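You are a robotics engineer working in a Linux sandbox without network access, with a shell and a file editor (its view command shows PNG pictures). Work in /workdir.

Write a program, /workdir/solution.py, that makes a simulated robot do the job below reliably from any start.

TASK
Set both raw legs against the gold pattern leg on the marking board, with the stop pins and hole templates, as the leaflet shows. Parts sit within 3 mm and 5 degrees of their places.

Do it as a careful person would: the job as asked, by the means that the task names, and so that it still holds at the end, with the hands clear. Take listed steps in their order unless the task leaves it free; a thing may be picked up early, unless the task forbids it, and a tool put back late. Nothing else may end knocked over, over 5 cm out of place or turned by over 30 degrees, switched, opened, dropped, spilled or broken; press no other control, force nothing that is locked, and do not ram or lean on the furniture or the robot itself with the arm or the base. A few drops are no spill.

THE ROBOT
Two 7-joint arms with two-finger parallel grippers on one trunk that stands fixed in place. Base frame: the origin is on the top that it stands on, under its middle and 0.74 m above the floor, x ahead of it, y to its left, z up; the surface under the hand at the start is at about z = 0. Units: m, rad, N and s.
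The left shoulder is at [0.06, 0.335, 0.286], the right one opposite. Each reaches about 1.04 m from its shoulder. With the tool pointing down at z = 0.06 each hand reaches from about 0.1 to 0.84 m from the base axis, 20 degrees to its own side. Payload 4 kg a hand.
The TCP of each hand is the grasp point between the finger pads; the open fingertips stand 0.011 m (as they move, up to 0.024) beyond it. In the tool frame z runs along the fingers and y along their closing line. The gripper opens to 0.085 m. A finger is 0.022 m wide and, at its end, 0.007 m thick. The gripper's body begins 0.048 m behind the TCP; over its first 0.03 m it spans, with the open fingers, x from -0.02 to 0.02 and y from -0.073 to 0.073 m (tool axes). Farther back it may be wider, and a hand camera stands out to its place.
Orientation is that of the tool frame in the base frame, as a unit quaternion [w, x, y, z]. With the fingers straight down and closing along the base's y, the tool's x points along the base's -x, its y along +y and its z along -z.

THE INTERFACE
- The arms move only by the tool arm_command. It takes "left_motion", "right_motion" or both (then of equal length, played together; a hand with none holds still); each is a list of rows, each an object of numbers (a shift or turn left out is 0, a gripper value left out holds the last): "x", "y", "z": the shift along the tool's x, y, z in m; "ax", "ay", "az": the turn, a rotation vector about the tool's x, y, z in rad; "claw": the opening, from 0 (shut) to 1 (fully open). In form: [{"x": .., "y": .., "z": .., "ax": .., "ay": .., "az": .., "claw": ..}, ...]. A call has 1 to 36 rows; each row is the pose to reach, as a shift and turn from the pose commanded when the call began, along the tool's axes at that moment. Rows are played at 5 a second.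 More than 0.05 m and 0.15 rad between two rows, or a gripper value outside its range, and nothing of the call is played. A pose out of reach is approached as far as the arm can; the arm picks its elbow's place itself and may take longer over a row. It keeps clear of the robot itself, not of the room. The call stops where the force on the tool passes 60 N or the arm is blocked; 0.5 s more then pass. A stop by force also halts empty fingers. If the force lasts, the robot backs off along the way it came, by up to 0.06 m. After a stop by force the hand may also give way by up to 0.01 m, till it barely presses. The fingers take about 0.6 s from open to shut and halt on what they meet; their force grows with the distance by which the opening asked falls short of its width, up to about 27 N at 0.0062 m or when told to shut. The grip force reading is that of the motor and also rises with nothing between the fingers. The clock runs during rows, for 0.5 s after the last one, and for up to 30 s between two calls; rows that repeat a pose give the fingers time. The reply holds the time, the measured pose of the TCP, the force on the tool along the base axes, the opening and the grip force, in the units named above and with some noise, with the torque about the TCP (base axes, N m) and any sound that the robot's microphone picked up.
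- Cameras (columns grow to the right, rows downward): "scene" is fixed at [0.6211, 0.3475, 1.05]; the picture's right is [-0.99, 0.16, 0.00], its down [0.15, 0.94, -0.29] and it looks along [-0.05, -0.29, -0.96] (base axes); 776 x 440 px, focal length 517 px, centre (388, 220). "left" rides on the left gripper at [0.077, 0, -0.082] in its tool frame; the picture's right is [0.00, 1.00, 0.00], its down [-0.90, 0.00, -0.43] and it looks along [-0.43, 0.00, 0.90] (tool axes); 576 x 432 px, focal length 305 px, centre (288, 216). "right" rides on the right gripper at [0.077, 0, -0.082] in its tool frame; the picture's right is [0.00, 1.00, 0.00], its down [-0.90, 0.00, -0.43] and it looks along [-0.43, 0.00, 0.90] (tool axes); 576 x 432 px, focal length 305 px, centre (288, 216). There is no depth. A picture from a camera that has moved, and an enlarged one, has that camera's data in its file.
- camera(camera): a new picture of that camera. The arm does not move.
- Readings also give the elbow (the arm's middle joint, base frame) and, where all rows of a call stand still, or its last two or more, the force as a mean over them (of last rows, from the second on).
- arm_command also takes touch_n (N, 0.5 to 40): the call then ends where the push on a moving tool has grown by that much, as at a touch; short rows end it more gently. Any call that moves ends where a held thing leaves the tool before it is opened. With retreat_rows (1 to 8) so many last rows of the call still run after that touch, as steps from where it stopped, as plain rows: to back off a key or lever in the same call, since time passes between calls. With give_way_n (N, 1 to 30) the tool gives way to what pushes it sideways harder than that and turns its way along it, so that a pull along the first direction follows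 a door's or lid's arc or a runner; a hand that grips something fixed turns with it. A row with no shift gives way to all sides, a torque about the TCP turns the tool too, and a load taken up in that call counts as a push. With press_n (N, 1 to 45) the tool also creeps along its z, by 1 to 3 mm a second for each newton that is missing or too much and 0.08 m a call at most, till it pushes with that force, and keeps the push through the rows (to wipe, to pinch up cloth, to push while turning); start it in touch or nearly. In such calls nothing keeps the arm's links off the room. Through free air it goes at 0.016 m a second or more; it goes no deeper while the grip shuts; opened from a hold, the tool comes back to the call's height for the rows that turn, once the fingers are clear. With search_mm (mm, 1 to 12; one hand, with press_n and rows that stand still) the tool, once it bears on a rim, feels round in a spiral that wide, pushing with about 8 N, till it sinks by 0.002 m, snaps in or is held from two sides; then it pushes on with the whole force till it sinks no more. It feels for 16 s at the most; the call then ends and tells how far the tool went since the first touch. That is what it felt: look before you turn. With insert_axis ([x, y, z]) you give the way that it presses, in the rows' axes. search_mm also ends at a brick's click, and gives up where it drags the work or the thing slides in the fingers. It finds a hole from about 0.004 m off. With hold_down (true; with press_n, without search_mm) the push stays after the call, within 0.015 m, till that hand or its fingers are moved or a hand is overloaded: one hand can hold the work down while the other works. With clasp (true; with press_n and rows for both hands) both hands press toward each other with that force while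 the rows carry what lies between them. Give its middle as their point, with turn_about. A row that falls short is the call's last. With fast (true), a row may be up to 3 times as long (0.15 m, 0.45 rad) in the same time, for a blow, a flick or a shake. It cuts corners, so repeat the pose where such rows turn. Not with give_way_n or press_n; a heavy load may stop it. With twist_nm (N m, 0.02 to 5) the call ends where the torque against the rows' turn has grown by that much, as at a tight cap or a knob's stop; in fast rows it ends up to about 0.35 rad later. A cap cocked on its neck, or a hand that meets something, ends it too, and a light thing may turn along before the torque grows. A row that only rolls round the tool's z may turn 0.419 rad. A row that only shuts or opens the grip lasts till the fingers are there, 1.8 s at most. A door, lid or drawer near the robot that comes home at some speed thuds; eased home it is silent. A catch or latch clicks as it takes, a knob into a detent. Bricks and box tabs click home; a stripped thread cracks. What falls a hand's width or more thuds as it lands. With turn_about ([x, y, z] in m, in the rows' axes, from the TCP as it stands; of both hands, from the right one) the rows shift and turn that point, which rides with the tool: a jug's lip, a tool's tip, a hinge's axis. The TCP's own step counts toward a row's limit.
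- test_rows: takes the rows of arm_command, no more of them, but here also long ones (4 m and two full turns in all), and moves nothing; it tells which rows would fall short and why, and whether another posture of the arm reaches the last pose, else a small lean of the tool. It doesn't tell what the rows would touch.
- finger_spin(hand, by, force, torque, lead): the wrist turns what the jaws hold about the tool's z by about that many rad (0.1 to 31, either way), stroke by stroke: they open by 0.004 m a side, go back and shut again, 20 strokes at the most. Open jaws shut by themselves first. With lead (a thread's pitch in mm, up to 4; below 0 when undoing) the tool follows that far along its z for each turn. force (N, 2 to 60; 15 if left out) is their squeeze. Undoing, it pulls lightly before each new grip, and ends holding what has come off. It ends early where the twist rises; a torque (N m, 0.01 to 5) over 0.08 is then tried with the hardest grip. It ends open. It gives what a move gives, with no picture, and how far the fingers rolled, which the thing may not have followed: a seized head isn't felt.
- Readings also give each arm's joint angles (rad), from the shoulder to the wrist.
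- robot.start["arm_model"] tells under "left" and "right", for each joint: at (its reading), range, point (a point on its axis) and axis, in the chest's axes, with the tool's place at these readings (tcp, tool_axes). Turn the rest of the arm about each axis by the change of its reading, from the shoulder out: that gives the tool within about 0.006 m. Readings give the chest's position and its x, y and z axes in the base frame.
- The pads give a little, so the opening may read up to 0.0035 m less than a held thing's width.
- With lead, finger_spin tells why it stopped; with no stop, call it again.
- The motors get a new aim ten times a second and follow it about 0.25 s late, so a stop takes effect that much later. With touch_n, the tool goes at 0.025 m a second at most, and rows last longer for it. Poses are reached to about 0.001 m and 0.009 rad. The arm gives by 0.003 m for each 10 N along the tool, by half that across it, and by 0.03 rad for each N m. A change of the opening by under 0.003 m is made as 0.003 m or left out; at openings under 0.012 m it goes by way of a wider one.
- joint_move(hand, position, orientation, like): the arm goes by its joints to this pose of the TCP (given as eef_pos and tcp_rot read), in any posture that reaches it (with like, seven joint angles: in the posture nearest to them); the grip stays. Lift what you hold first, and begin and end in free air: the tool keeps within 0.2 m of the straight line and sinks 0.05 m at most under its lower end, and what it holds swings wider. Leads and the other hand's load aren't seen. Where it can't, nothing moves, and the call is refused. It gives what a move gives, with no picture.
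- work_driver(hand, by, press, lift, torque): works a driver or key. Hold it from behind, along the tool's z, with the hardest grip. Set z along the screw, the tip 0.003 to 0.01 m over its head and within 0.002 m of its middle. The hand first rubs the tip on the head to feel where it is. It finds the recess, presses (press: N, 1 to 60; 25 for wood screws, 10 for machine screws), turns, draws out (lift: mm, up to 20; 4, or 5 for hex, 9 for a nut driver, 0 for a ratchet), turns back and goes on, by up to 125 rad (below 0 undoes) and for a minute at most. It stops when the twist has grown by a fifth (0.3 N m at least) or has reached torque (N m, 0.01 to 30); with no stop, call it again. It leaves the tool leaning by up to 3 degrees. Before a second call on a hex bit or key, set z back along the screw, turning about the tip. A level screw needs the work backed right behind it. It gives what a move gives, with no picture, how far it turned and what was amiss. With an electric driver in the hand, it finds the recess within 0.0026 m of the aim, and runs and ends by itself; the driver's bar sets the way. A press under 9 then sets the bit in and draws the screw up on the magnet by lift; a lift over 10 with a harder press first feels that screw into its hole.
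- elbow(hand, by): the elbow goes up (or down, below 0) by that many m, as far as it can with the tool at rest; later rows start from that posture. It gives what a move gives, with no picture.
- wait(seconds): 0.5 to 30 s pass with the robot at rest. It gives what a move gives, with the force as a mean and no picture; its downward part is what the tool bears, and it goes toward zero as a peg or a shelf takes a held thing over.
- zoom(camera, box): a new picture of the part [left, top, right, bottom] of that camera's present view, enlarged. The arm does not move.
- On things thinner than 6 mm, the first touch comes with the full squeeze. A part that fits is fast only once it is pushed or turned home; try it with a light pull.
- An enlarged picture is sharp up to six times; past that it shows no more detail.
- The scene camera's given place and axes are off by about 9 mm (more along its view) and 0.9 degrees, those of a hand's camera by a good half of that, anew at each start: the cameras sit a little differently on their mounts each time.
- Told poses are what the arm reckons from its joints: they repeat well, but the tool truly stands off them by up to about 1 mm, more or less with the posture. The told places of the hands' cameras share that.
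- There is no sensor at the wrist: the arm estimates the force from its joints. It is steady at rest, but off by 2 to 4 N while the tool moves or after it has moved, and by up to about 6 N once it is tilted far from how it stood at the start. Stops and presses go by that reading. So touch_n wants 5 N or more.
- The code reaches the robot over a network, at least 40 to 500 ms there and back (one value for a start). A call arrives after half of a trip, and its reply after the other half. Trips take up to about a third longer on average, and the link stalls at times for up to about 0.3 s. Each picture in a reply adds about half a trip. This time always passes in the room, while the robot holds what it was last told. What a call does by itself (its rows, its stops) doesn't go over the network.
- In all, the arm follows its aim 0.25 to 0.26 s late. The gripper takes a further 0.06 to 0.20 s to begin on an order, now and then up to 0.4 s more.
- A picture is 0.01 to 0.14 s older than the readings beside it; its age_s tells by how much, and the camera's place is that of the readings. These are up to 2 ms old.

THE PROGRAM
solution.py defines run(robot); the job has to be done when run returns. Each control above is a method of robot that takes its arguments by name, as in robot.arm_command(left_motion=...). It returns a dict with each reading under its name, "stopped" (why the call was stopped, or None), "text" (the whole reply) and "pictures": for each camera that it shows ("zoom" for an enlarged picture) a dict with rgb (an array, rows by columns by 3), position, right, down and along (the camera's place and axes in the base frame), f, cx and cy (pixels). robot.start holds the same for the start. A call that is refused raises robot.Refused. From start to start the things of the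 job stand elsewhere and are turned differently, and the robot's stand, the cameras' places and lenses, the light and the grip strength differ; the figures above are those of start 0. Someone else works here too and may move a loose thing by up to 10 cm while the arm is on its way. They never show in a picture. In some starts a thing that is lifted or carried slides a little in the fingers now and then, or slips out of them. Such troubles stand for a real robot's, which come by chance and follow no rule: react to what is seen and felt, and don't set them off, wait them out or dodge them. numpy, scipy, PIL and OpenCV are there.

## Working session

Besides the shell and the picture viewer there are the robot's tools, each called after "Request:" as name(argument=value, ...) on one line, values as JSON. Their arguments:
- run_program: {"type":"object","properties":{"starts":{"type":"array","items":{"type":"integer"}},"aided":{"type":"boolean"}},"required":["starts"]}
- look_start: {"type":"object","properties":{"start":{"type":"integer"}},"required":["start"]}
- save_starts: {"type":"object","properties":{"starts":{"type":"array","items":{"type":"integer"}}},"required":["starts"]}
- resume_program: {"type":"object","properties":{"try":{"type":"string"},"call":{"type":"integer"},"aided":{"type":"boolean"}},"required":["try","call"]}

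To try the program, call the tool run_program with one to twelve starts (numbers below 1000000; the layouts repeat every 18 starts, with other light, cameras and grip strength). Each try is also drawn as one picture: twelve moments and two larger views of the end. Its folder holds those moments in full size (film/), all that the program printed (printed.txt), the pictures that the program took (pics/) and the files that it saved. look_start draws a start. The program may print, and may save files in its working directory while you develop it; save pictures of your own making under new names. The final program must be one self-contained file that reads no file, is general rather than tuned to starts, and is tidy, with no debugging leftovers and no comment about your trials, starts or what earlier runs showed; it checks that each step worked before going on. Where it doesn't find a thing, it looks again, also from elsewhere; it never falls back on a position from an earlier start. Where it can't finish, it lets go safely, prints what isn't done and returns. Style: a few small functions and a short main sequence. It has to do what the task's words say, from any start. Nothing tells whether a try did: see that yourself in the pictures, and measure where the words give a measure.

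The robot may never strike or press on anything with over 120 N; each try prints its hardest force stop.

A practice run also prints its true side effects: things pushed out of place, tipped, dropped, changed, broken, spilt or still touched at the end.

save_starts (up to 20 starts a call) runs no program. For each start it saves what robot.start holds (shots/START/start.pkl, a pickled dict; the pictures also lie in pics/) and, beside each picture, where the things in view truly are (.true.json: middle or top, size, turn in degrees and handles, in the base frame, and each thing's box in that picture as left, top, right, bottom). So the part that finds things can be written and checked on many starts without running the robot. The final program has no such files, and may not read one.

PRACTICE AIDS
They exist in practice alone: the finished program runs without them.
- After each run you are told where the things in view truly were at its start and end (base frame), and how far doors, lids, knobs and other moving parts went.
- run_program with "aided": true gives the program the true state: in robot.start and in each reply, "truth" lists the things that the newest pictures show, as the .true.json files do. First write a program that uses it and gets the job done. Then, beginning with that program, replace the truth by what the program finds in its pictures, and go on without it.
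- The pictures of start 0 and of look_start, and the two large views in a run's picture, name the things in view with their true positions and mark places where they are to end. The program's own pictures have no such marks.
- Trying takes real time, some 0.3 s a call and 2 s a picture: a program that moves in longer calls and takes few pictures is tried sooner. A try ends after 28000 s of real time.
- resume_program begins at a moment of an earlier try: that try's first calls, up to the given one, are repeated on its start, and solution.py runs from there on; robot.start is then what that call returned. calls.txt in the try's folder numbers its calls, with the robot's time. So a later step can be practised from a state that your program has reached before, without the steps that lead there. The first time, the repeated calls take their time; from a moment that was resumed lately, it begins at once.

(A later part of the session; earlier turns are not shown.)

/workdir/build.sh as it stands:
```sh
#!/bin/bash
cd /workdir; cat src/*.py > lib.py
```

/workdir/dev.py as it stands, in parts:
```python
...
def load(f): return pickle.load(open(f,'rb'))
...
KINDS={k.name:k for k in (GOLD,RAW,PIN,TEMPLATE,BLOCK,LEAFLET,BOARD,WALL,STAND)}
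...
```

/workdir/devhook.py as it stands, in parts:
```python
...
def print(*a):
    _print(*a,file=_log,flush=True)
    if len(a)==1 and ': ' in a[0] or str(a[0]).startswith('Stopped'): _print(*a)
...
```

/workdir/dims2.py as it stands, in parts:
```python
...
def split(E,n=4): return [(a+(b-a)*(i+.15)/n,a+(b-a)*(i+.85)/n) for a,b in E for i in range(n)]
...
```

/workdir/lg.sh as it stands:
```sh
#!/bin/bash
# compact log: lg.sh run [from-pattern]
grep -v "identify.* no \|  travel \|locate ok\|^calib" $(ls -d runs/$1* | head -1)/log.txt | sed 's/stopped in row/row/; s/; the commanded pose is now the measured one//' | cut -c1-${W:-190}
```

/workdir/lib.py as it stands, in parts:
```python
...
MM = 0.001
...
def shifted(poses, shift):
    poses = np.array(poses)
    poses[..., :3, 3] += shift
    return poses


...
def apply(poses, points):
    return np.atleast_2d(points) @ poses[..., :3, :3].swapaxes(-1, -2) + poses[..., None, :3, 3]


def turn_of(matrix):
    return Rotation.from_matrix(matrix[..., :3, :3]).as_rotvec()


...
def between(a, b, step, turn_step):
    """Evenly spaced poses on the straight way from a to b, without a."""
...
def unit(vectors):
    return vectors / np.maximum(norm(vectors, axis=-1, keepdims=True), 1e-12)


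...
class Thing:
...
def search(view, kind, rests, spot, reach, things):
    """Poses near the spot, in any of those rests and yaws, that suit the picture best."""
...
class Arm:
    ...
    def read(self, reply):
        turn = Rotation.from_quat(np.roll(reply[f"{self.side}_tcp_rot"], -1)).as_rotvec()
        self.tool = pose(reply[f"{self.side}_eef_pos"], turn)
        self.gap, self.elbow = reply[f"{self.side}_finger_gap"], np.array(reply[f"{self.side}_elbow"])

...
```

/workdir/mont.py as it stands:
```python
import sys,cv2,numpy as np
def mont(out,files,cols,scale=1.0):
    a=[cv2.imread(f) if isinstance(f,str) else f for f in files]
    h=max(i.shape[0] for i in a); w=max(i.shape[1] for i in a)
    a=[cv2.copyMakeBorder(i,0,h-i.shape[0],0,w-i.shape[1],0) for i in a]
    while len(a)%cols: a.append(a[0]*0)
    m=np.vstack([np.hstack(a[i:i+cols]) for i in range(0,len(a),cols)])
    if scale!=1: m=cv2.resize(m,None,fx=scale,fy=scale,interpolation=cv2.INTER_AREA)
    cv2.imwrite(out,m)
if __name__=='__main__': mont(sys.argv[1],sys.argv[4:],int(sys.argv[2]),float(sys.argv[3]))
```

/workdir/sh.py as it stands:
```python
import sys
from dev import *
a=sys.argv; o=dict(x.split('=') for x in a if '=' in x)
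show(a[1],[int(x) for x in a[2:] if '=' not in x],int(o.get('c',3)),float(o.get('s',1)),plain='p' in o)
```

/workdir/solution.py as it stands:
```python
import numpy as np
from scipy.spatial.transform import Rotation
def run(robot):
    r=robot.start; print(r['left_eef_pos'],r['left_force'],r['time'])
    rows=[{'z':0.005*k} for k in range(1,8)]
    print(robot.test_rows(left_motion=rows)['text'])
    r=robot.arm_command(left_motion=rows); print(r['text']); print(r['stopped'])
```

```bash
cd /workdir && W=200 ./lg.sh 021_start5 | sed -n 1,175p
```

```text
    identify marking board [500. -41.  13.] p1/2 OK marking board [508.7 -45.2   5.5] yaw -89.5 tilt 0.5 [0.78 0.78 0.54 0.54]
    identify leaflet [ 612. -345.   15.] p11/12 OK leaflet [ 563.2 -317.7  132.5] yaw -85.1 tilt 0.0[TRUE err [ 0.  1. -0.] y-176 t0] [0.82 0.81 0.46 0.32]
    identify raw leg [ 876. -164.   15.] p24/26 OK raw leg [ 886.9 -169.9   88.9] yaw -132.0 tilt 0.0[TRUE err [-0.  1. -0.] y-132 t0] [0.72 0.72 0.72 0.4 ]
    identify gold pattern leg [ 268. -133.   15.] p35/36 OK gold pattern leg [ 279.7 -122.3   88.9] yaw -22.0 tilt 0.0[TRUE err [ 2.  2. -0.] y-22 t0] [0.59 0.59 0.59 0.59]
    identify pin block [277.  25.  11.] p35/40 OK pin block [271.2  20.8  11. ] yaw -179.8 tilt 0.0[TRUE err [ 1.  1. -0.] y-180 t0] [0.7 0.7 0.7 0.7]
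    identify hole template [147.  68.  11.] p35/41 OK hole template [148.1  72.6  11. ] yaw 147.4 tilt 0.0[TRUE err [ 2.  1. -0.] y147 t0] [0.87 0.87 0.87 0.87]
    identify hole template [129. -43.  11.] p35/42 OK hole template [120.2 -44.2  11. ] yaw -75.3 tilt 0.0[TRUE err [ 2.  1. -0.] y-76 t0] [0.9  0.67 0.52 0.52]
    identify stop pin [345. 209.  15.] p35/45 OK stop pin [331.8 189.   28. ] yaw -179.0 tilt 0.0[TRUE err [ 1. -0. -0.] y89 t0] [0.62 0.62 0.62 0.62]
    identify stop pin [474. 161.  15.] p35/46 OK stop pin [468.2 157.3  28. ] yaw 7.5 tilt 0.0[TRUE err [0. 1. 0.] y-106 t0] [0.62 0.62 0.61 0.61]
    identify raw leg [757.  18.  15.] p47/48 OK raw leg [761.7  17.4  88.9] yaw -83.5 tilt 0.0[TRUE err [ 2.  0. -0.] y-83 t0] [0.78 0.78 0.29 0.27]
CHOOSE gold pattern leg direct left gold pattern leg [ 279.9 -123.1   88.9] yaw -22.4 tilt 0.0 cost 4.0 tilt 0/0 w16 cpu 0.1
      #151 [ 59.6 580.1 435.8] F [2.8, 0.7, -0.2] gap 26.4 
      #166 [ 228.9 -140.2  204.7] F [1.8, 0.6, 1.4] gap 26.4 
      #169 [ 227.9 -140.9  170.3] F [1.6, 1.0, -0.1] gap 26.4 
      #170 [ 227.6 -140.8  170.5] F [0.5, 1.3, 1.2] gap 16.0 
    sight load [-0.2 -3.9  0.3] mm [-0.9  0.3 -0. ] deg board [-0.7 -0.5  0.4] mm [-0.1 -0.1  0. ] deg to go [ -1.4   3.8 -30.8] mm [ 1.  -0.1 -0. ] deg p63:0.54 [TRUE err [-1. -1.  2.] y90 t2]
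      #177 [494.9 -40.  203.9] F [1.6, 0.4, -7.4] gap 16.0 
    sight load [ 4.1  0.5 -2.6] mm [ 0.1 -1.6 -0.4] deg board [-1.1 -0.5 -0.2] mm [-0.1  0.   0. ] deg to go [ -3.9  -1.2 -15.9] mm [-0.5  1.6  0.4] deg p65:0.87 [TRUE err [ 0. -1. -0.] y90 t1]
      #180 [495.8 -39.3 199.1] F [1.4, 1.0, -8.0] gap 16.0 
      #181 [495.9 -39.6 200. ] F [1.3, 1.1, -7.8] gap 16.0 
      #182 [496.1 -40.2 187. ] F [1.1, 0.4, 0.4] gap 16.0 
      #183 [495.9 -40.2 186.9] F [1.7, 0.7, -0.4] gap 25.6 
SEAT gold pattern leg YES [-0.1  0.   0.2] mm [ 0.1 -0.2 -0.3] deg p66:0.73 p67:0.83
CHOOSE left raw leg direct left raw leg [761.5  17.7  88.9] yaw -83.1 tilt 0.0 cost 7.7 tilt 15/15 w16 cpu 0.1
      #191 [616.7  -3.3 321.3] F [1.7, -0.1, 0.3] gap 25.6 
      #196 [715.5  54.6 206.1] F [2.8, 1.0, 0.8] gap 25.6 
      #199 [717.2  45.2 172.7] F [1.9, 0.3, 0.2] gap 25.6 
      #200 [717.   45.2 172.8] F [0.5, 0.5, 0.9] gap 16.0 
    sight load [-2.5 -1.5 -1.9] mm [-0.2  1.1 -0.3] deg board [-0.6 -0.1  0.4] mm [-0.1 -0.   0. ] deg to go [ -5.7  -5.9 -28.7] mm [-0.1 -0.9  0.2] deg p74:0.83 [TRUE err [ 0. -0. -1.] y0 t1]
      #206 [528.1 -36.  206.9] F [1.6, -0.5, -7.6] gap 16.0 
    sight load [-0.5 -0.3 -1.2] mm [-0.2  0.1  0. ] deg board [-1.  -0.1  0.1] mm [-0.2 -0.   0.1] deg to go [ -3.4  -3.5 -15.7] mm [-0.1 -0.4  0.2] deg p76:0.83 [TRUE err [-0. -1. -1.] y0 t1]
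      #209 [527.4 -36.2 203.8] F [2.6, -0.1, -8.1] gap 16.0 
      #210 [524.6 -38.8 203.4] F [1.6, -0.3, -7.8] gap 16.0 
      #211 [523.6 -39.4 189.3] F [-0.2, -1.0, -3.4] gap 16.0 
      #212 [523.7 -39.3 189.3] F [2.2, 0.1, -0.2] gap 25.6 
SEAT left raw leg YES [ 0.1  0.5 -0.4] mm [ 0.1 -0.3 -0.1] deg p77:0.81 p78:0.82
CHOOSE far raw leg detour to raw leg [ 249.3 -178.1   88.9] yaw 123.8 tilt 0.0 left raw leg [ 887.1 -171.    88.9] yaw -131.5 tilt 0.0 cost 27.4 tilt 60/60 w16 cpu 1.9
      #220 [ 704.4 -108.6  320.5] F [1.9, 0.4, 1.1] gap 25.6 
      #227 [858.8 -90.8 164.2] F [1.5, -1.1, 1.5] gap 25.6 
      #230 [ 880.6 -111.4  147.9] F [1.8, -1.0, 1.7] gap 25.6 
      #231 [ 880.6 -111.5  148. ] F [1.2, -0.7, 2.1] gap 16.0 
      #232 [ 878.  -110.2  148.4] F [2.8, -1.0, 1.7] gap 16.0 STOP row 8 (left hand): the arm was blocked
  !! take the raw leg did not come up p82:0.48 p83:0.52
Trying again: the raw leg did not come up
      #233 [ 877.2 -110.1  148.5] F [3.0, -2.0, 1.6] gap 16.0 STOP row 6 (left hand): the arm was blocked
  !! travel the arm did not get there 
      #234 [ 877.7 -110.2  148.4] F [3.2, -2.4, 1.3] gap 16.0 STOP row 5 (left hand): the force on the tool changed by as much as was asked; the commanded pose now lies on the row's line, as far along
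      #235 [ 876.9 -109.8  148.5] F [1.7, -1.5, 1.1] gap 26.4 
SEAT gold pattern leg YES [0.2 0.4 3. ] mm [ 0.1 -0.4 -0.3] deg p84:0.85 p85:0.79
SEAT left raw leg YES [ 0.2  0.5 -1. ] mm [ 0.1 -0.   0.1] deg p84:0.82 p86:0.85
    identify raw leg [ 879. -163.   15.] p87/88 OK raw leg [ 884.9 -168.5   88.9] yaw -132.8 tilt 0.0[TRUE err [ 2.  1. -0.] y-133 t0] [0.79 0.79 0.79 0.75]
CHOOSE far raw leg detour to raw leg [567.  236.4  88.9] yaw -156.4 tilt 0.0 right raw leg [ 884.8 -169.2   88.9] yaw -131.6 tilt 0.0 cost 26.8 tilt 45/45 w16 cpu 1.6
      #264 [ 702.1 -147.6  320.3] F [-0.1, -0.9, 0.5] gap 26.0 
      #270 [ 862.8 -132.3  172.9] F [-0.8, -1.7, 1.3] gap 26.0 
      #273 [ 880.  -115.   149.1] F [-0.9, -1.7, 1.5] gap 26.0 
      #274 [ 879.9 -114.8  149.3] F [-0.1, -1.4, 1.3] gap 16.0 
      SHORT #275 [0.021 0.026] j [-0.005, 1.122, -0.267, 0.756, -0.419, 0.754, 1.004] model [ 0.08  1.08  0.    0.76  0.72  0.81 -1.12] time: 459.6 left_eef_pos: [0.0599, 0.5801, 0.4359] left_tcp_rot:
      SHORT #276 [0.016 0.024] j [0.305, 1.016, -0.265, 0.857, -0.398, 0.714, 0.956] model [ 0.4   1.02  0.    0.87  0.72  0.77 -1.1 ] time: 463.2 left_eef_pos: [0.0598, 0.5801, 0.4358] left_tcp_rot: 
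  !! sight_in the raw leg does not sit in the fingers as it should p95:0.15
  !! put the raw leg does not sit in the fingers as it should p95:0.15
Trying again: the raw leg does not sit in the fingers as it should
  !! travel the arm did not get there 
      #284 [ 881.1 -115.4  150.8] F [-0.4, -2.0, -1.1] gap 16.0 STOP row 13 (right hand): the force on the tool changed by as much as was asked; the commanded pose now lies on the row's line, as far a
      #285 [ 880.9 -115.4  149.7] F [0.8, -0.2, 0.6] gap 25.6 
SEAT gold pattern leg YES [ 0.1  0.2 -0. ] mm [ 0.1  0.2 -0.5] deg p96:0.78 p97:0.79
SEAT left raw leg YES [ 0.5  0.6 -2.2] mm [ 0.1 -0.2  0.2] deg p96:0.69 p98:0.71
    identify raw leg [ 864. -247.   15.] p99/100 OK raw leg [ 874.  -258.4   88.9] yaw -130.4 tilt 0.0[TRUE err [ 1.  1. -0.] y-130 t0] [0.79 0.79 0.79 0.79]
CHOOSE far raw leg detour to raw leg [591.7 194.6  88.9] yaw 7.7 tilt 0.0 right raw leg [ 873.7 -258.4   88.9] yaw -129.0 tilt 0.0 cost 27.0 tilt 45/45 w16 cpu 2.7
      #305 [ 721.9 -238.9  320.2] F [-0.3, -0.2, -1.1] gap 25.6 
      #313 [ 847.4 -183.4  173.2] F [-2.3, -0.3, 0.6] gap 25.6 
      #316 [ 864.9 -199.1  148.5] F [-2.6, -0.3, 1.6] gap 25.6 
      #317 [ 865.6 -199.8  149.6] F [-3.2, 0.3, 2.4] gap 16.0 
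      #318 [ 860.5 -200.4  151.5] F [-1.3, -1.0, -6.1] gap 16.0 STOP row 8 (right hand): the arm was blocked
  !! take the raw leg did not come up p104:0.77 p105:0.77
Trying again: the raw leg did not come up
      #319 [ 860.7 -201.8  150.8] F [-0.2, 0.9, -9.4] gap 16.0 STOP row 4 (right hand): the arm was blocked
  !! travel the arm did not get there 
      #320 [ 861.  -201.6  149.6] F [-0.6, -2.8, -5.8] gap 16.0 STOP row 5 (right hand): the force on the tool changed by as much as was asked; the commanded pose now lies on the row's line, as far al
      #321 [ 861.6 -201.6  149.4] F [-0.9, 0.5, 0.1] gap 25.6 
SEAT gold pattern leg YES [ 0.2  0.  -0.3] mm [ 0.2  0.1 -0.3] deg p106:0.75 p107:0.80
SEAT left raw leg YES [ 0.6  0.4 -1.4] mm [ 0.2 -0.2 -0.2] deg p106:0.77 p108:0.76
    identify raw leg [ 855. -246.   15.] p112/114 OK raw leg [ 867.4 -263.    88.9] yaw -130.0 tilt 0.0[TRUE err [ 1. -0. -0.] y-130 t0] [0.76 0.76 0.76 0.76]
CHOOSE far raw leg detour to raw leg [592.2 210.8  88.9] yaw -74.3 tilt 0.0 right raw leg [ 867.7 -261.9   88.9] yaw -128.9 tilt 0.0 cost 26.9 tilt 45/45 w16 cpu 0.8
      #364 [ 687.2 -190.3  320.3] F [-0.6, -0.5, -1.9] gap 25.6 
      #371 [ 842.2 -187.7  172.5] F [-2.8, 0.5, -0.2] gap 25.6 
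      #374 [ 860.3 -203.8  149.4] F [-0.9, 0.1, 0.4] gap 25.6 
      #375 [ 860.2 -204.2  149.5] F [-2.6, -0.4, -0.6] gap 16.0 
      SHORT #376 [0.027 0.04 ] j [0.374, 1.175, -0.103, 0.632, 0.89, 1.133, 1.738] model [ 0.4   1.13  0.    0.66 -0.8   1.09 -1.75] time: 649.1 left_eef_pos: [0.0603, 0.5796, 0.4359] left_tcp_rot: [0
      SHORT #377 [0.028 0.038] j [0.492, 0.955, -0.148, 1.014, 1.021, 0.784, 1.74] model [ 0.56  0.99  0.    1.01 -0.86  0.73 -1.81] time: 653.1 left_eef_pos: [0.0602, 0.5797, 0.4358] left_tcp_rot: [0
    sight load [ 0.5  0.3 -0.7] mm [ 0.4  0.3 -1.1] deg board [0. 0. 0.] mm [ 0.  0. -0.] deg to go [ -0.8   0.9 -20.9] mm [-0.2 -0.1  1.3] deg p121:0.73 [TRUE err [ 3.  1. -1.] y-76 t0]
      #382 [537.5 237.3 158.2] F [-0.6, 0.7, -7.2] gap 16.0 
    sight load [-0.5 -0.7 -0.5] mm [-0.2  0.1 -0.1] deg board [0. 0. 0.] mm [ 0.  0. -0.] deg to go [ 0.5  0.4 -8.1] mm [ 0.3 -0.   0.1] deg p123:0.73 [TRUE err [ 3.  1. -1.] y-74 t0]
      #385 [538.5 236.6 153.1] F [-0.2, 1.5, -5.3] gap 16.0 
      #386 [536.5 237.2 152.4] F [-0.1, -1.3, -7.9] gap 16.0 
      #387 [538.1 237.1 149.2] F [-0.7, 2.4, -2.0] gap 16.0 
      #388 [538.2 236.8 149.3] F [0.4, -2.2, 2.7] gap 25.6 
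SEAT gold pattern leg YES [ 0.5 -0.2 -0.6] mm [ 0.4  0.4 -0.4] deg p124:0.71 p125:0.65
SEAT left raw leg YES [ 0.4  1.  -4.1] mm [ 0.2 -0.4  0.5] deg p124:0.73 p126:0.75
    identify raw leg [589. 217.  15.] p127/128 OK raw leg [591.  209.8  88.9] yaw -74.3 tilt 0.0[TRUE err [ 1. -1. -0.] y-74 t0] [0.81 0.81 0.81 0.8 ]
CHOOSE far raw leg direct left raw leg [590.1 210.   88.9] yaw -74.1 tilt 0.0 cost 7.9 tilt 0/0 w16 cpu 0.4
      #415 [516.9  87.1 320.2] F [0.5, -0.6, -2.1] gap 26.4 
      #420 [547.5 239.3 205.2] F [2.3, 0.7, -0.4] gap 26.4 
      #423 [546.7 238.6 187.7] F [1.6, 0.2, 0.1] gap 26.4 
      #424 [546.2 239.1 169.8] F [1.9, 0.3, -0.2] gap 26.4 
      #425 [546.1 239.3 170. ] F [1.8, 0.2, 0.3] gap 16.0 
    sight load [ 3.6  2.4 -4.3] mm [ 0.3 -0.8  0.3] deg board [-0.9 -0.2  0.3] mm [ 0.  -0.4  0. ] deg to go [  2.3   5.1 -28.2] mm [-0.3  0.2 -0.3] deg p135:0.60 [TRUE err [ 0. -1. -2.] y180 t2]
      #433 [494.4 -67.4 207. ] F [3.0, 0.9, -8.8] gap 16.0 
    sight load [0.1 4.  0.4] mm [ 1.6 -0.1 -0.2] deg board [-0.8 -0.   0.6] mm [ 0.  -0.2  0.1] deg to go [  3.8  -0.2 -16.8] mm [-1.5  0.5  0.4] deg p137:0.88 [TRUE err [ 1.  1. -2.] y179 t2]
      #436 [496.6 -66.1 202.1] F [2.5, 0.7, -9.3] gap 16.0 
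      #437 [499.  -63.6 200.5] F [1.8, -0.4, -8.6] gap 16.0 
      #438 [499.4 -62.7 187. ] F [4.3, 0.6, -4.1] gap 16.0 
      #439 [499.3 -62.7 187. ] F [2.3, -0.5, -0.5] gap 25.6 
SEAT far raw leg YES [-0.1  0.3 -2.2] mm [-0.7  0.2  0.5] deg p138:0.87 p139:0.86
CHOOSE left stop pin direct right stop pin [469.  155.9  28. ] yaw 7.4 tilt 0.0 cost 3.3 tilt 0/0 w16 cpu 0.3
      #454 [ 309.9 -329.5  436.1] F [-0.5, 0.9, -2.1] gap 25.6 
      #461 [468.8 156.4  95.9] F [-0.6, 0.2, 1.0] gap 25.6 
      #464 [468.9 156.4  61. ] F [-0.3, -0.2, 0.0] gap 25.6 
      #465 [468.8 156.6  61.9] F [0.8, 0.3, -2.0] gap 15.6 
    sight load [0.5 1.1 1.4] mm [0.2 1.4 0. ] deg board [-0.   0.4  0.1] mm [-0.2  0.   0. ] deg to go [ -0.3   7.1 -37.9] mm [-0.  -1.2  0.2] deg p146:0.62 [TRUE err [2. 1. 2.] y-114 t1]
      #471 [584.9 -60.6  85. ] F [0.5, -0.1, 0.1] gap 15.6 
    sight load [ 0.3 -0.4  1. ] mm [ 0.4  0.2 -0. ] deg board [-0.2  1.2 -0.4] mm [-0.4  0.   0. ] deg to go [ -0.9   4.8 -23.9] mm [-0.7 -0.3  0.1] deg p148:0.55 [TRUE err [ 2. -1.  3.] y-114 t2]
      #474 [583.9 -59.1  78.4] F [-1.6, -0.5, 0.9] gap 15.6 
      #475 [583.9 -55.4  78.9] F [-0.9, 2.0, 0.8] gap 15.6 
      SHORT #476 [0.007 0.003] j [0.492, 0.892, -0.007, 1.274, 0.047, 0.962, -0.791] model [ 0.5   0.9   0.    1.28 -0.04  0.94  0.79] time: 811.4 left_eef_pos: [0.06, 0.5798, 0.436] left_tcp_rot: [0.
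      #476 [584.4 -56.   64.2] F [-2.1, -2.6, 11.1] gap 15.6 
      SHORT #477 [0.008 0.003] j [0.496, 0.867, -0.005, 1.272, 0.047, 0.988, -0.792] model [ 0.5   0.86  0.    1.26 -0.04  1.01  0.79] time: 813.4 left_eef_pos: [0.0601, 0.5798, 0.436] left_tcp_rot: [
      #477 [582.6 -55.7  79.4] F [-0.3, 0.4, -2.3] gap 15.6 
    sight load [ 0.4 -0.1  0.3] mm [-0.1 -0.3  0. ] deg board [-0.3  0.7 -0.2] mm [-0.4  0.1  0.1] deg to go [  0.5   0.2 -18.4] mm [0.1 0.4 0.1] deg p150:0.58 [TRUE err [ 2. -0.  2.] y-114 t2]
      #480 [583.8 -58.8  83.5] F [-1.2, 0.1, -0.6] gap 15.6 
    sight load [-0.   0.   0.1] mm [-0.2  0.5 -0. ] deg board [-0.3  0.7 -0.1] mm [-0.4  0.1  0. ] deg to go [ -0.7   3.4 -22.5] mm [ 0.3 -0.2 -0.4] deg p152:0.59 [TRUE err [ 3. -0.  3.] y-114 t2]
      #483 [581.1 -59.2  78.4] F [-0.1, -1.5, 0.1] gap 15.6 
      #484 [581.8 -55.4  78.2] F [-0.1, -1.1, -2.3] gap 15.6 
      SHORT #485 [0.008 0.006] j [0.494, 0.885, -0.005, 1.293, 0.044, 0.944, -0.791] model [ 0.5   0.89  0.    1.3  -0.04  0.93  0.79] time: 821.9 left_eef_pos: [0.06, 0.5799, 0.436] left_tcp_rot: [0.
      #485 [583.4 -56.2  64.3] F [0.3, -2.5, 11.9] gap 15.6 
      SHORT #486 [0.007 0.011] j [0.49, 0.862, -0.012, 1.283, 0.04, 0.984, -0.778] model [ 0.5   0.85  0.    1.28 -0.04  0.99  0.79] time: 823.9 left_eef_pos: [0.0601, 0.5798, 0.436] left_tcp_rot: [0.
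      #486 [579.9 -56.   80.1] F [-0.3, -1.0, -1.4] gap 15.6 
    sight load [ 5.  -1.1  3.1] mm [-0.3 -3.1 -0.1] deg board [-0.5  0.5 -0.2] mm [-0.3  0.   0. ] deg to go [ -1.6   0.9 -22.4] mm [ 0.2  2.6 -0.3] deg p154:0.55 [TRUE err [ 4. -1.  6.] y-114 t8]
      #489 [580.3 -58.4  79.4] F [-0.6, 0.6, -0.5] gap 15.6 
    sight load [0.6 0.  0.6] mm [-0.   0.1 -0. ] deg board [-0.2  0.4 -0.4] mm [-0.3  0.   0. ] deg to go [  0.1   3.2 -22.1] mm [0.2 0.1 0.2] deg p156:0.55 [TRUE err [ 5. -1.  6.] y-114 t5]
      #492 [582.6 -59.7  78. ] F [-2.6, 1.6, 3.7] gap 15.6 
      #493 [582.1 -55.9  71.8] F [-1.5, 2.0, -1.1] gap 15.6 
      #494 [583.2 -56.6  64.1] F [2.4, 0.2, 0.0] gap 15.6 STOP row 10 (right hand): the force on the tool changed by as much as was asked; the commanded pose now lies on the row's line, as far along a
      #495 [580.7 -56.3  82.9] F [-2.1, 1.6, -3.3] gap 15.6 
    sight load [0.7 0.3 0.6] mm [ 0.2 -0.4 -0. ] deg board [-0.2  0.6 -0.1] mm [-0.3  0.   0. ] deg to go [ -0.8   1.  -25.9] mm [0.  0.3 0.4] deg p158:0.56 [TRUE err [ 5. -1.  7.] y-114 t6]
      #498 [580.5 -59.   79.8] F [-1.0, -0.3, -0.5] gap 15.6 
    sight load [0.  0.  0.3] mm [ 0.2  0.8 -0. ] deg board [-0.4  0.4 -0. ] mm [-0.3  0.   0. ] deg to go [ -0.4   3.4 -23. ] mm [-0.3 -0.9 -0. ] deg p160:0.54 [FALSE err [ 6. -1.  7.] y-113 t6]
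      #501 [579.1 -59.   77.9] F [-1.5, 1.1, 6.2] gap 15.6 
      #502 [578.6 -58.3  77.6] F [-4.4, 0.6, 10.6] gap 15.6 
      #503 [582.2 -56.1  63.5] F [0.7, -0.2, -0.5] gap 15.6 STOP row 11 (right hand): the force on the tool changed by as much as was asked; the commanded pose now lies on the row's line, as far along
      #504 [579.  -57.2  82.4] F [-0.3, 0.9, -1.5] gap 15.6 
  !! sight_in the stop pin does not sit in the fingers as it should p162:0.40
  !! put the stop pin does not sit in the fingers as it should p162:0.40
Trying again: the stop pin does not sit in the fingers as it should
      #509 [461.7 156.8  61.1] F [0.4, -0.8, 2.1] gap 15.6 STOP row 12 (right hand): the force on the tool changed by as much as was asked; the commanded pose now lies on the row's line, as far along 
      #510 [461.7 156.8  61. ] F [0.4, -0.6, 1.8] gap 26.0 
SEAT gold pattern leg YES [ 0.3  1.  -0.1] mm [-0.1  0.2 -0.4] deg p163:0.67 p164:0.78
SEAT left raw leg YES [ 0.2  1.2 -1. ] mm [-0.2 -0.2  0.4] deg p163:0.74 p165:0.73
SEAT far raw leg YES [ 0.1 -1.3 -2.6] mm [0.1 0.  0.5] deg p163:0.76 p166:0.77
    identify stop pin [469. 163.  15.] p167/173 OK stop pin [467.  155.9  28. ] yaw -6.9 tilt 0.0[TRUE err [ 2. -0.  0.] y-106 t0] [0.65 0.65 0.65 0.65]
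CHOOSE left stop pin direct right stop pin [467.5 155.9  28. ] yaw -6.9 tilt 0.0 cost 3.9 tilt 15/15 w16 cpu 0.4
      #535 [424.  108.5 320.2] F [-0.3, -1.1, -0.2] gap 26.0 
      #540 [474.7 147.4  95.3] F [0.2, -0.2, -0.6] gap 26.0 
      #543 [471.7 150.2  78. ] F [-0.3, -2.2, 0.0] gap 26.0 
      #544 [468.8 153.7  60.4] F [-0.9, 0.0, -0.3] gap 26.0 
      #545 [468.8 153.7  60.8] F [-1.9, -0.2, 0.4] gap 15.6 
    sight load [ 0.3  0.8 -0.1] mm [ 0.   0.1 -0. ] deg board [-0.5  0.2 -0. ] mm [-0.1  0.1 -0. ] deg to go [ -0.1   7.3 -36.1] mm [ 0.  -0.2 -0.1] deg p180:0.62 [TRUE err [0. 0. 0.] y-85 t1]
      #551 [589.6 -61.9  85.1] F [-0.1, 0.1, 0.1] gap 15.6 
    sight load [ 0.2 -0.4 -0.2] mm [-0.4  0.1 -0.2] deg board [-0.3  0.  -0.1] mm [-0.1  0.1 -0.1] deg to go [ -0.6   3.2 -22.1] mm [ 0.4 -0.2  0.1] deg p182:0.61 [TRUE err [1. 0. 0.] y-85 t1]
      #554 [588.7 -63.   80.9] F [-0.9, -0.5, -0.3] gap 15.6 
      #555 [588.8 -59.6  79.8] F [-0.5, -2.6, -0.6] gap 15.6 
      #556 [588.1 -59.1  62.7] F [-4.8, 0.4, 7.6] gap 15.6 
      #557 [588.1 -59.3  62.6] F [-1.2, 0.3, 1.5] gap 26.0 
SEAT left stop pin YES [-0.6 -0.  -0.4] mm [ 0.1 -0.9 -0. ] deg p183:0.60 p184:0.63
CHOOSE far stop pin direct right stop pin [333.2 188.9  28. ] yaw -175.1 tilt 0.0 cost 3.8 tilt 0/0 w16 cpu 0.6
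      #566 [331.2 111.2 320.3] F [-0.6, 0.6, -0.5] gap 26.0 
```

```bash
cd /workdir && python3 sh.py 021_start5 146 148 150 154 180 182 c=3; cat runs/022*/log.txt runs/022*/printed.txt 2>/dev/null | cut -c1-400 | head -40
```

```text
[0.1446, -0.2872, 0.064] [-0.1, 0.1, 0.5] 1054.5
left hand would fall short: row 5, 6, 7 (row 5: the arm would meet the robot's body; short by 0.006 m and 0.0 rad; no clear posture reaches the last pose from here; it does with the tool turned by [-0.244, -0.052, 0.07] rad about the base axes)
time: 1056.6
left_eef_pos: [0.1392, -0.2889, 0.0455]
left_tcp_rot: [0.013, 0.988, 0.088, -0.13]
left_force: [0.3, -0.2, 0.3]
left_moment: [0.0, -0.03, 0.06]
left_finger_gap: 0.0515
left_grasp_force: 0.1
left_joint angles: [1.478, 1.026, 0.368, 1.124, -0.639, 1.143, -1.147]
left_elbow: [0.099, -0.0292, 0.502]
left hand out of reach, approached as far as the arm can: row 5 (row 5: the arm would meet the robot's body; short by 0.006 m and 0.0 rad)
right_eef_pos: [0.0604, -0.5803, 0.4361]
right_tcp_rot: [-0.002, -0.706, 0.708, -0.001]
right_force: [0.5, -0.9, 1.6]
right_moment: [0.42, 0.0, -0.19]
right_finger_gap: 0.0259
right_grasp_force: 0.0
right_joint angles: [-1.607, -0.148, -0.028, 1.58, -0.002, 1.707, 0.007]
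right_elbow: [0.0572, -0.2682, 0.7021]
left joints allow a turn about the tool's z of: [0.349, -1.047]
chest position: [0.0, 0.0, 0.2859]
chest axes: [[1.0, 0.0, 0.0], [0.0, 1.0, 0.0], [0.0, 0.0, 1.0]]
stops so far: 1, the hardest at 60 N
None
```

View /workdir/v/a.png

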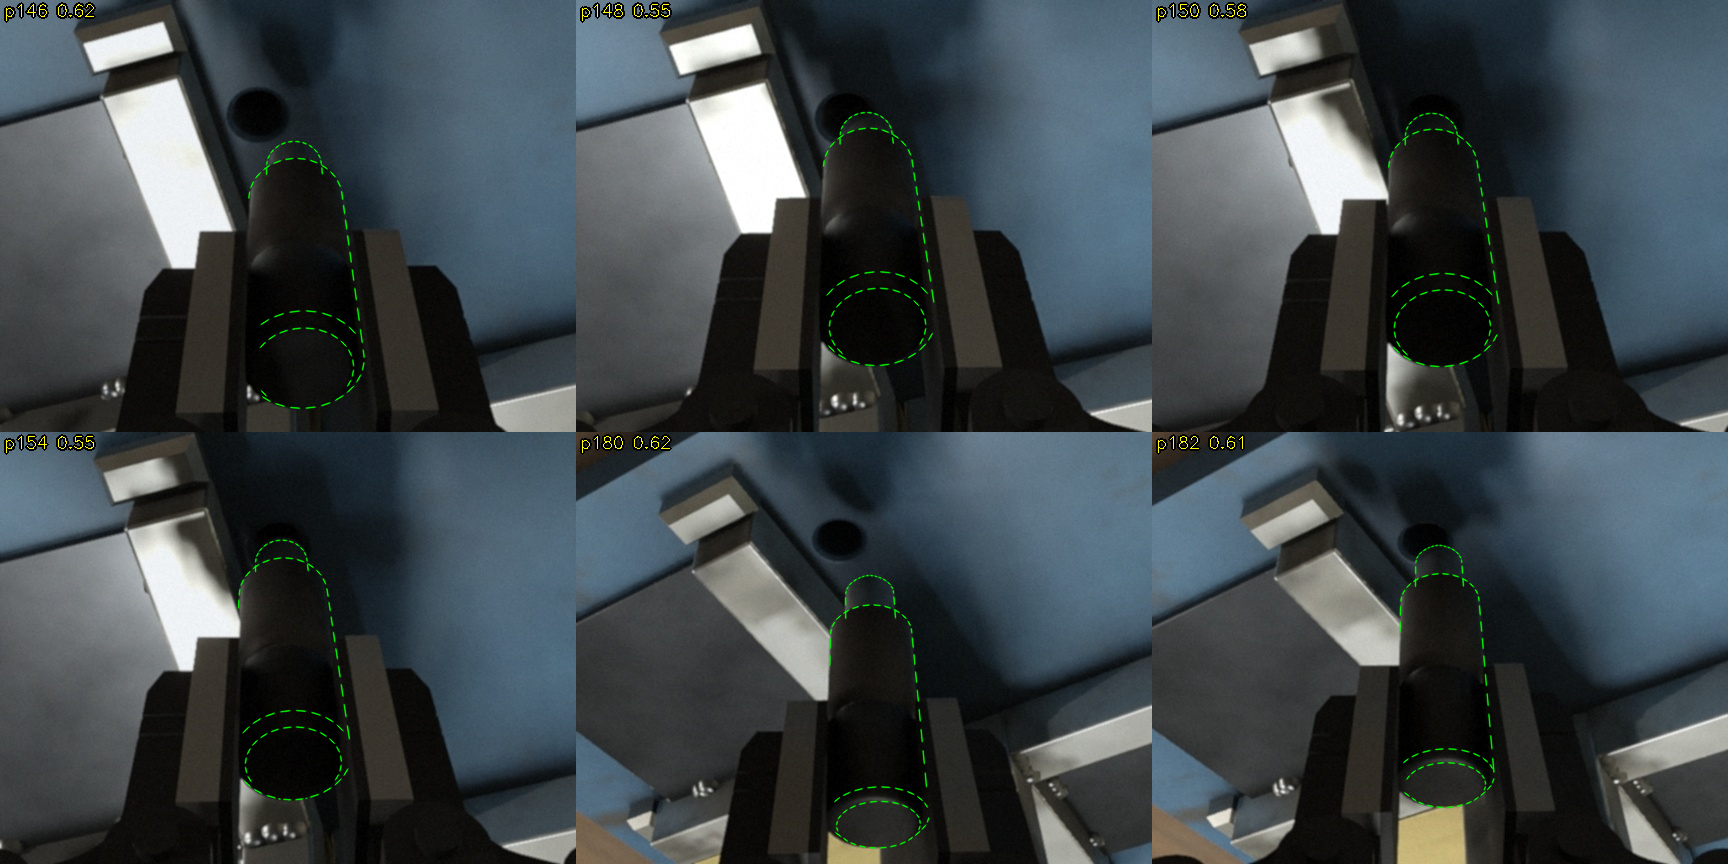

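```bash
cd /workdir && cat ev1.py; cat > ev5.py <<'E'
# true in-hand position (tool frame) relative to the estimate made at the grasp, per sight_in
from dev import *
import re,sys
for d in sorted(glob.glob('runs/019_*')+glob.glob('runs/021_*')):
    run=d.split('/')[1]; first=None
    for l in open(d+'/log.txt'):
        if l.startswith('CHOOSE'): first=None; ch=re.search(r'tilt (\d+/\d+) w(\d+)',l)[0]
        m=re.match(r'\s+sight load.* p(\d+):([\d.]+)',l)
        if not m: continue
        n=int(m[1]); r=load('%s/p%03d.pk'%(d,n)); T=r['truth']; T=T.get('things',[]) if isinstance(T,dict) else T
        name,P=r['load'][0]; th=Thing(KINDS[name],P); tool=r['tool']
        c=[t for t in T if t['name']==name and 'centre' in t]
        if not c: continue
        t=min(c,key=lambda t:norm(t['centre']-th.middle))
        if first is None: first=apply(inv(tool),th.middle)[0]; print(run,name,ch)
        tru=apply(inv(tool),np.array(t['centre']))[0]
        e=re.search(r'err (\[.*?\])',l)
        print('    p%d true-first (tool)'%n,((tru-first)*1000).round(1),'tilt',t['tilt'],'q',m[2],'fit err',e and e[1])
E
python3 ev5.py | grep -A8 "pin\|templ" | grep -v "^--" | awk '/leg/{s=1} /pin|templ/{s=0} !s' | head -150
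```

```text
from ev import *
import sys
E={}
for f in fits(sorted(glob.glob('runs/%s*'%sys.argv[1])),0.3):
    if not f['R']['load'] or f['lab']!='T': continue
    if f['R']['load'][0][0]!=f['th'].kind.name or norm(f['R']['load'][0][1][:3,3]-f['th'].pose[:3,3])>0.015: continue
    v=f['view']; held=Thing(f['th'].kind,f['R']['load'][0][1]); w,_=rec(f['run'],f['n']-1)
    h=held.moved(offset([w,v],[held],f['oth'],HELD,4*MM,f['R']['tool']))
    e=(h.middle-f['t']['centre'])*1000; los=unit(h.middle-v.eye)
    E.setdefault((f['run'],h.kind.name,'L' if abs(v.told[0,0])<9 and 0 else str(f['R']['mount'][2,3].round(4))),[]).append((e@los,norm(e[:2])))
for k,e in E.items(): print(k,len(e),np.mean(e,0).round(1))
019_start6 stop pin tilt 30/30 w16
    p127 true-first (tool) [0.1 0.4 0.1] tilt 0 q 0.71 fit err [-1. -1. -1.]
    p129 true-first (tool) [ 0.1  0.1 -0.6] tilt 2 q 0.71 fit err [-1. -1. -1.]
    p131 true-first (tool) [ 0.3  0.4 -0.5] tilt 2 q 0.71 fit err [-1. -1. -1.]
    p133 true-first (tool) [ 0.2  0.6 -0.1] tilt 2 q 0.70 fit err [-1. -1. -1.]
019_start6 stop pin tilt 30/30 w16
    p142 true-first (tool) [ 0.  -0.7 -2.1] tilt 1 q 0.77 fit err [-1.  0. -1.]
    p144 true-first (tool) [ 0.3  0.1 -2.4] tilt 0 q 0.77 fit err [-1. -0. -1.]
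019_start6 hole template tilt 15/15 w18
    p170 true-first (tool) [ 0.3 -0.6 -0.5] tilt 0 q 0.63 fit err [-1.  0. -1.]
    p172 true-first (tool) [ 0.4 -0.7 -0.7] tilt 1 q 0.63 fit err [-1.  0. -1.]
019_start6 hole template tilt 0/0 w41
    p179 true-first (tool) [ 0.8  0.5 -0. ] tilt 0 q 0.72 fit err [ 2. -1. -2.]
    p181 true-first (tool) [ 0.2  0.2 -0.4] tilt 1 q 0.72 fit err [ 1. -0. -3.]
    p183 true-first (tool) [ 0.1  0.7 -0.4] tilt 2 q 0.71 fit err [ 1. -0. -3.]
    p185 true-first (tool) [ 0.9  0.3 -0.1] tilt 2 q 0.72 fit err [ 2. -0. -2.]
    p187 true-first (tool) [ 0.2  0.  -0.1] tilt 2 q 0.72 fit err [ 1. -0. -2.]
    p189 true-first (tool) [ 0.1  0.2 -0.4] tilt 2 q 0.71 fit err [ 1. -0. -2.]
    p191 true-first (tool) [ 0.1 -0.3  0.3] tilt 2 q 0.72 fit err [ 1.  0. -2.]
    p193 true-first (tool) [ 0.3 -0.1 -0.2] tilt 2 q 0.71 fit err [ 1.  0. -2.]
019_start6 hole template tilt 0/0 w41
    p208 true-first (tool) [-0.3 -0.2 -0.2] tilt 0 q 0.82 fit err [ 2.  0. -2.]
    p210 true-first (tool) [-0.3 -0.2  0. ] tilt 2 q 0.82 fit err [ 2.  0. -2.]
019_start6 hole template tilt 0/0 w41
    p219 true-first (tool) [-0.9 -1.3  0.2] tilt 0 q 0.85 fit err [ 1. -0.  0.]
    p221 true-first (tool) [-0.6 -1.5  0.5] tilt 1 q 0.84 fit err [ 1.  1. -1.]
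019_start9 stop pin tilt 15/15 w16
    p95 true-first (tool) [-0.1  0.4 -0.3] tilt 0 q 0.73 fit err [ 0. -0. -0.]
    p97 true-first (tool) [ 0.1 -0.4  0.6] tilt 2 q 0.73 fit err [ 1. -1.  1.]
019_start9 stop pin tilt 0/0 w16
    p106 true-first (tool) [-1.8 -0.9  1.1] tilt 90 q 0.71 fit err [-0. -0. -0.]
    p108 true-first (tool) [-2.2 -0.5  0.4] tilt 92 q 0.71 fit err [ 0.  0. -1.]
019_start9 stop pin tilt 30/60 w16
    p115 true-first (tool) [ 1.2 -0.5  0.9] tilt 0 q 0.80 fit err [-0. -3. -1.]
    p117 true-first (tool) [ 1.1 -0.4  0.5] tilt 1 q 0.82 fit err [-0. -3. -1.]
    p119 true-first (tool) [ 1.9 -0.9  0.4] tilt 3 q 0.82 fit err [-0. -3. -1.]
    p121 true-first (tool) [ 1.6 -1.4  0.5] tilt 2 q 0.80 fit err [ 0. -2. -0.]
    p123 true-first (tool) [ 1.6 -1.7 -0.4] tilt 4 q 0.82 fit err [ 0. -3. -1.]
    p125 true-first (tool) [ 1.3 -1.  -0.5] tilt 3 q 0.81 fit err [-1. -3. -1.]
    p127 true-first (tool) [ 1.8 -1.4 -1.3] tilt 4 q 0.81 fit err [ 0. -3. -1.]
    p129 true-first (tool) [ 2.  -0.8 -2.1] tilt 3 q 0.80 fit err [-1. -3. -1.]
019_start9 stop pin tilt 30/60 w16
    p143 true-first (tool) [0.3 0.1 1.7] tilt 2 q 0.80 fit err [-0. -2. -1.]
    p145 true-first (tool) [0.4 0.1 1.3] tilt 1 q 0.76 fit err [-0. -3. -1.]
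    p147 true-first (tool) [0.4 0.2 0.9] tilt 2 q 0.81 fit err [-0. -2. -1.]
    p149 true-first (tool) [ 0.3 -0.   0.7] tilt 1 q 0.81 fit err [ 0. -3. -1.]
    p151 true-first (tool) [0.6 0.2 0.4] tilt 2 q 0.81 fit err [-0. -3. -1.]
    p153 true-first (tool) [0.6 0.8 0.4] tilt 1 q 0.79 fit err [-1. -3. -1.]
    p155 true-first (tool) [ 1.3 -0.1  0.1] tilt 2 q 0.82 fit err [-0. -3. -1.]
    p157 true-first (tool) [ 0.9  0.2 -0.4] tilt 2 q 0.79 fit err [-0. -3. -1.]
019_start9 stop pin tilt 45/45 w16
    p195 true-first (tool) [-0.7  0.3  0.5] tilt 0 q 0.83 fit err [ 0. -0. -0.]
    p197 true-first (tool) [0.4 0.5 0.2] tilt 0 q 0.80 fit err [ 0. -0. -1.]
019_start9 hole template tilt 0/0 w41
    p206 true-first (tool) [-2.2 -0.6  2.1] tilt 0 q 0.80 fit err [-0.  1.  0.]
    p208 true-first (tool) [-2.   0.   1.5] tilt 0 q 0.83 fit err [ 1.  1. -3.]
019_start9 hole template tilt 30/30 w41
    p217 true-first (tool) [ 0.8  0.7 -0.5] tilt 0 q 0.80 fit err [ 1.  1. -1.]
    p219 true-first (tool) [ 0.6  0.3 -0.7] tilt 0 q 0.77 fit err [ 0. -0.  0.]
021_start12 stop pin tilt 26/15 w16
    p161 true-first (tool) [ 0.6 -0.7 -1. ] tilt 2 q 0.65 fit err [-1. -2. -2.]
    p163 true-first (tool) [-0.1 -1.2 -1.4] tilt 4 q 0.66 fit err [-0. -2. -3.]
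021_start12 stop pin tilt 15/15 w16
    p197 true-first (tool) [0.6 1.4 1.8] tilt 0 q 0.64 fit err [ 1. -1.  2.]
    p199 true-first (tool) [0.6 0.3 1.7] tilt 1 q 0.63 fit err [ 1. -0.  3.]
021_start12 hole template tilt 30/30 w42
    p250 true-first (tool) [ 0.4  0.  -1. ] tilt 0 q 0.81 fit err [ 2.  0. -1.]
    p252 true-first (tool) [ 0.3  0.  -0.7] tilt 0 q 0.81 fit err [ 2.  0. -0.]
021_start12 hole template tilt 0/0 w42
    p420 true-first (tool) [-1.5  1.3 -0.1] tilt 0 q 0.83 fit err [-1.  1. -0.]
    p422 true-first (tool) [-1.9  0.8 -0.2] tilt 0 q 0.86 fit err [-1.  2. -1.]
021_start15 stop pin tilt 30/30 w16
    p118 true-first (tool) [ 0.3 -0.6  1.2] tilt 1 q 0.72 fit err [-1.  0.  3.]
    p120 true-first (tool) [ 0.9 -0.7  0.4] tilt 1 q 0.69 fit err [0. 2. 2.]
021_start15 stop pin tilt 15/75 w16
    p129 true-first (tool) [-2.2 -0.3  0.4] tilt 0 q 0.67 fit err [ 1. -0. -1.]
    p131 true-first (tool) [-2.  -0.2  0.7] tilt 1 q 0.66 fit err [ 0. -0. -2.]
021_start15 stop pin tilt 0/0 w16
    p151 true-first (tool) [ 1.1  0.9 -0.3] tilt 1 q 0.65 fit err [0. 1. 1.]
    p153 true-first (tool) [0.1 0.3 0. ] tilt 0 q 0.69 fit err [1. 1. 1.]
021_start15 hole template tilt 0/0 w42
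    p162 true-first (tool) [ 1.6 -0.   0.2] tilt 1 q 0.87 fit err [-2. -0. -1.]
    p164 true-first (tool) [ 2.  -0.1 -0.2] tilt 1 q 0.86 fit err [-2. -0. -1.]
021_start15 hole template tilt 0/0 w42
    p179 true-first (tool) [-0.1  0.  -0.3] tilt 0 q 0.88 fit err [ 0.  0. -1.]
    p181 true-first (tool) [-0.3 -0.6 -0.2] tilt 1 q 0.87 fit err [ 0.  1. -2.]
021_start15 hole template tilt 0/0 w42
    p190 true-first (tool) [-0.  -0.5  0.6] tilt 0 q 0.89 fit err [-2.  1. -0.]
    p192 true-first (tool) [-0.5 -0.5  0.1] tilt 0 q 0.87 fit err [-2.  1. -1.]
021_start5 stop pin tilt 0/0 w16
    p146 true-first (tool) [-1.2 -0.1  0.6] tilt 1 q 0.62 fit err [2. 1. 2.]
    p148 true-first (tool) [-0.8 -0.8  0.1] tilt 2 q 0.55 fit err [ 2. -1.  3.]
    p150 true-first (tool) [-0.6 -0.3 -0.5] tilt 2 q 0.58 fit err [ 2. -0.  2.]
    p152 true-first (tool) [-0.9 -0.4  0.6] tilt 2 q 0.59 fit err [ 3. -0.  3.]
    p154 true-first (tool) [ 1.2 -0.8  0.2] tilt 8 q 0.55 fit err [ 4. -1.  6.]
    p156 true-first (tool) [ 1.1 -1.2 -0.5] tilt 5 q 0.55 fit err [ 5. -1.  6.]
    p158 true-first (tool) [ 1.8 -1.3 -0. ] tilt 6 q 0.56 fit err [ 5. -1.  7.]
    p160 true-first (tool) [ 1.3 -0.8 -0.1] tilt 6 q 0.54 fit err [ 6. -1.  7.]
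021_start5 stop pin tilt 15/15 w16
    p180 true-first (tool) [-0.1 -0.6  0.1] tilt 1 q 0.62 fit err [0. 0. 0.]
    p182 true-first (tool) [-0.3 -0.1  0.4] tilt 1 q 0.61 fit err [1. 0. 0.]
021_start5 stop pin tilt 0/0 w16
    p191 true-first (tool) [-0.5 -0.3  0.1] tilt 1 q 0.66 fit err [1. 0. 0.]
    p193 true-first (tool) [-0.4 -0.3  0.9] tilt 0 q 0.65 fit err [1. 0. 1.]
021_start5 hole template tilt 0/0 w42
    p203 true-first (tool) [ 1.2 -0.1 -0.5] tilt 0 q 0.85 fit err [ 1. -1. -3.]
    p205 true-first (tool) [ 1.6  0.5 -0.4] tilt 1 q 0.86 fit err [ 1. -2. -2.]
021_start5 hole template tilt 0/0 w42
    p214 true-first (tool) [-0.9  1.  -0.2] tilt 0 q 0.81 fit err [ 2.  1. -2.]
    p216 true-first (tool) [0.  0.7 0.1] tilt 1 q 0.84 fit err [ 3.  1. -2.]
```

```bash
cd /workdir && sed -n '228,236p;315,320p' runs/021_start5/calls.txt | cut -c1-200; cat > exp.py <<'E'

def run(robot):
    np.set_printoptions(precision=3,suppress=True,linewidth=200)
    class B: pass
    side='left'
    a=Arm.__new__(Arm); a.robot=robot; a.side=side; a.load=None; a.read(robot.start); a.shoulder=np.array([.06,.33,.286])
    def go(d,n=6,hold=4):
        goal=shifted(a.tool,np.array(d)*MM); way=between(a.tool,goal,norm(d)*MM/n+1e-6,1)
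        steps=inv(a.tool)@np.vstack([way]+[way[-1:]]*hold)
        rows=[dict(zip(("x","y","z","ax","ay","az"),map(float,np.r_[s[:3,3],turn_of(s)]))) for s in steps]
        r=robot.arm_command(**{side+'_motion':rows}); a.read(r)
        print(np.round(d),'->',(a.tool[:3,3]*1000).round(1),'miss',((a.tool-goal)[:3,3]*1000).round(1),'F',r[side+'_force'],'M',r[side+'_moment'],'j',r[side+'_joint angles'],'el',r[side+'_elbow'],r['stopped'])
        return r
    print(robot.start['text'])
    r=go([0,0,30]); print(r['text'])
    robot.camera(camera='scene')
    go([0,0,10])
    inw=unit((a.shoulder-a.tool[:3,3])*(1,1,0))
    for k in range(3):
        go(inw*15+[0,0,10])
    robot.camera(camera='scene')
E
./build.sh; cat lib.py exp.py > solution.py
```

```text
228 379.2 s camera
229 379.4 s zoom
230 381.9 s arm_command
231 383.5 s arm_command
232 386.3 s arm_command
233 388.6 s arm_command
234 390.3 s arm_command
235 391.7 s arm_command
236 393.6 s arm_command
315 537.3 s zoom
316 540.0 s arm_command
317 541.4 s arm_command
318 544.1 s arm_command
319 546.0 s arm_command
320 547.6 s arm_command
```

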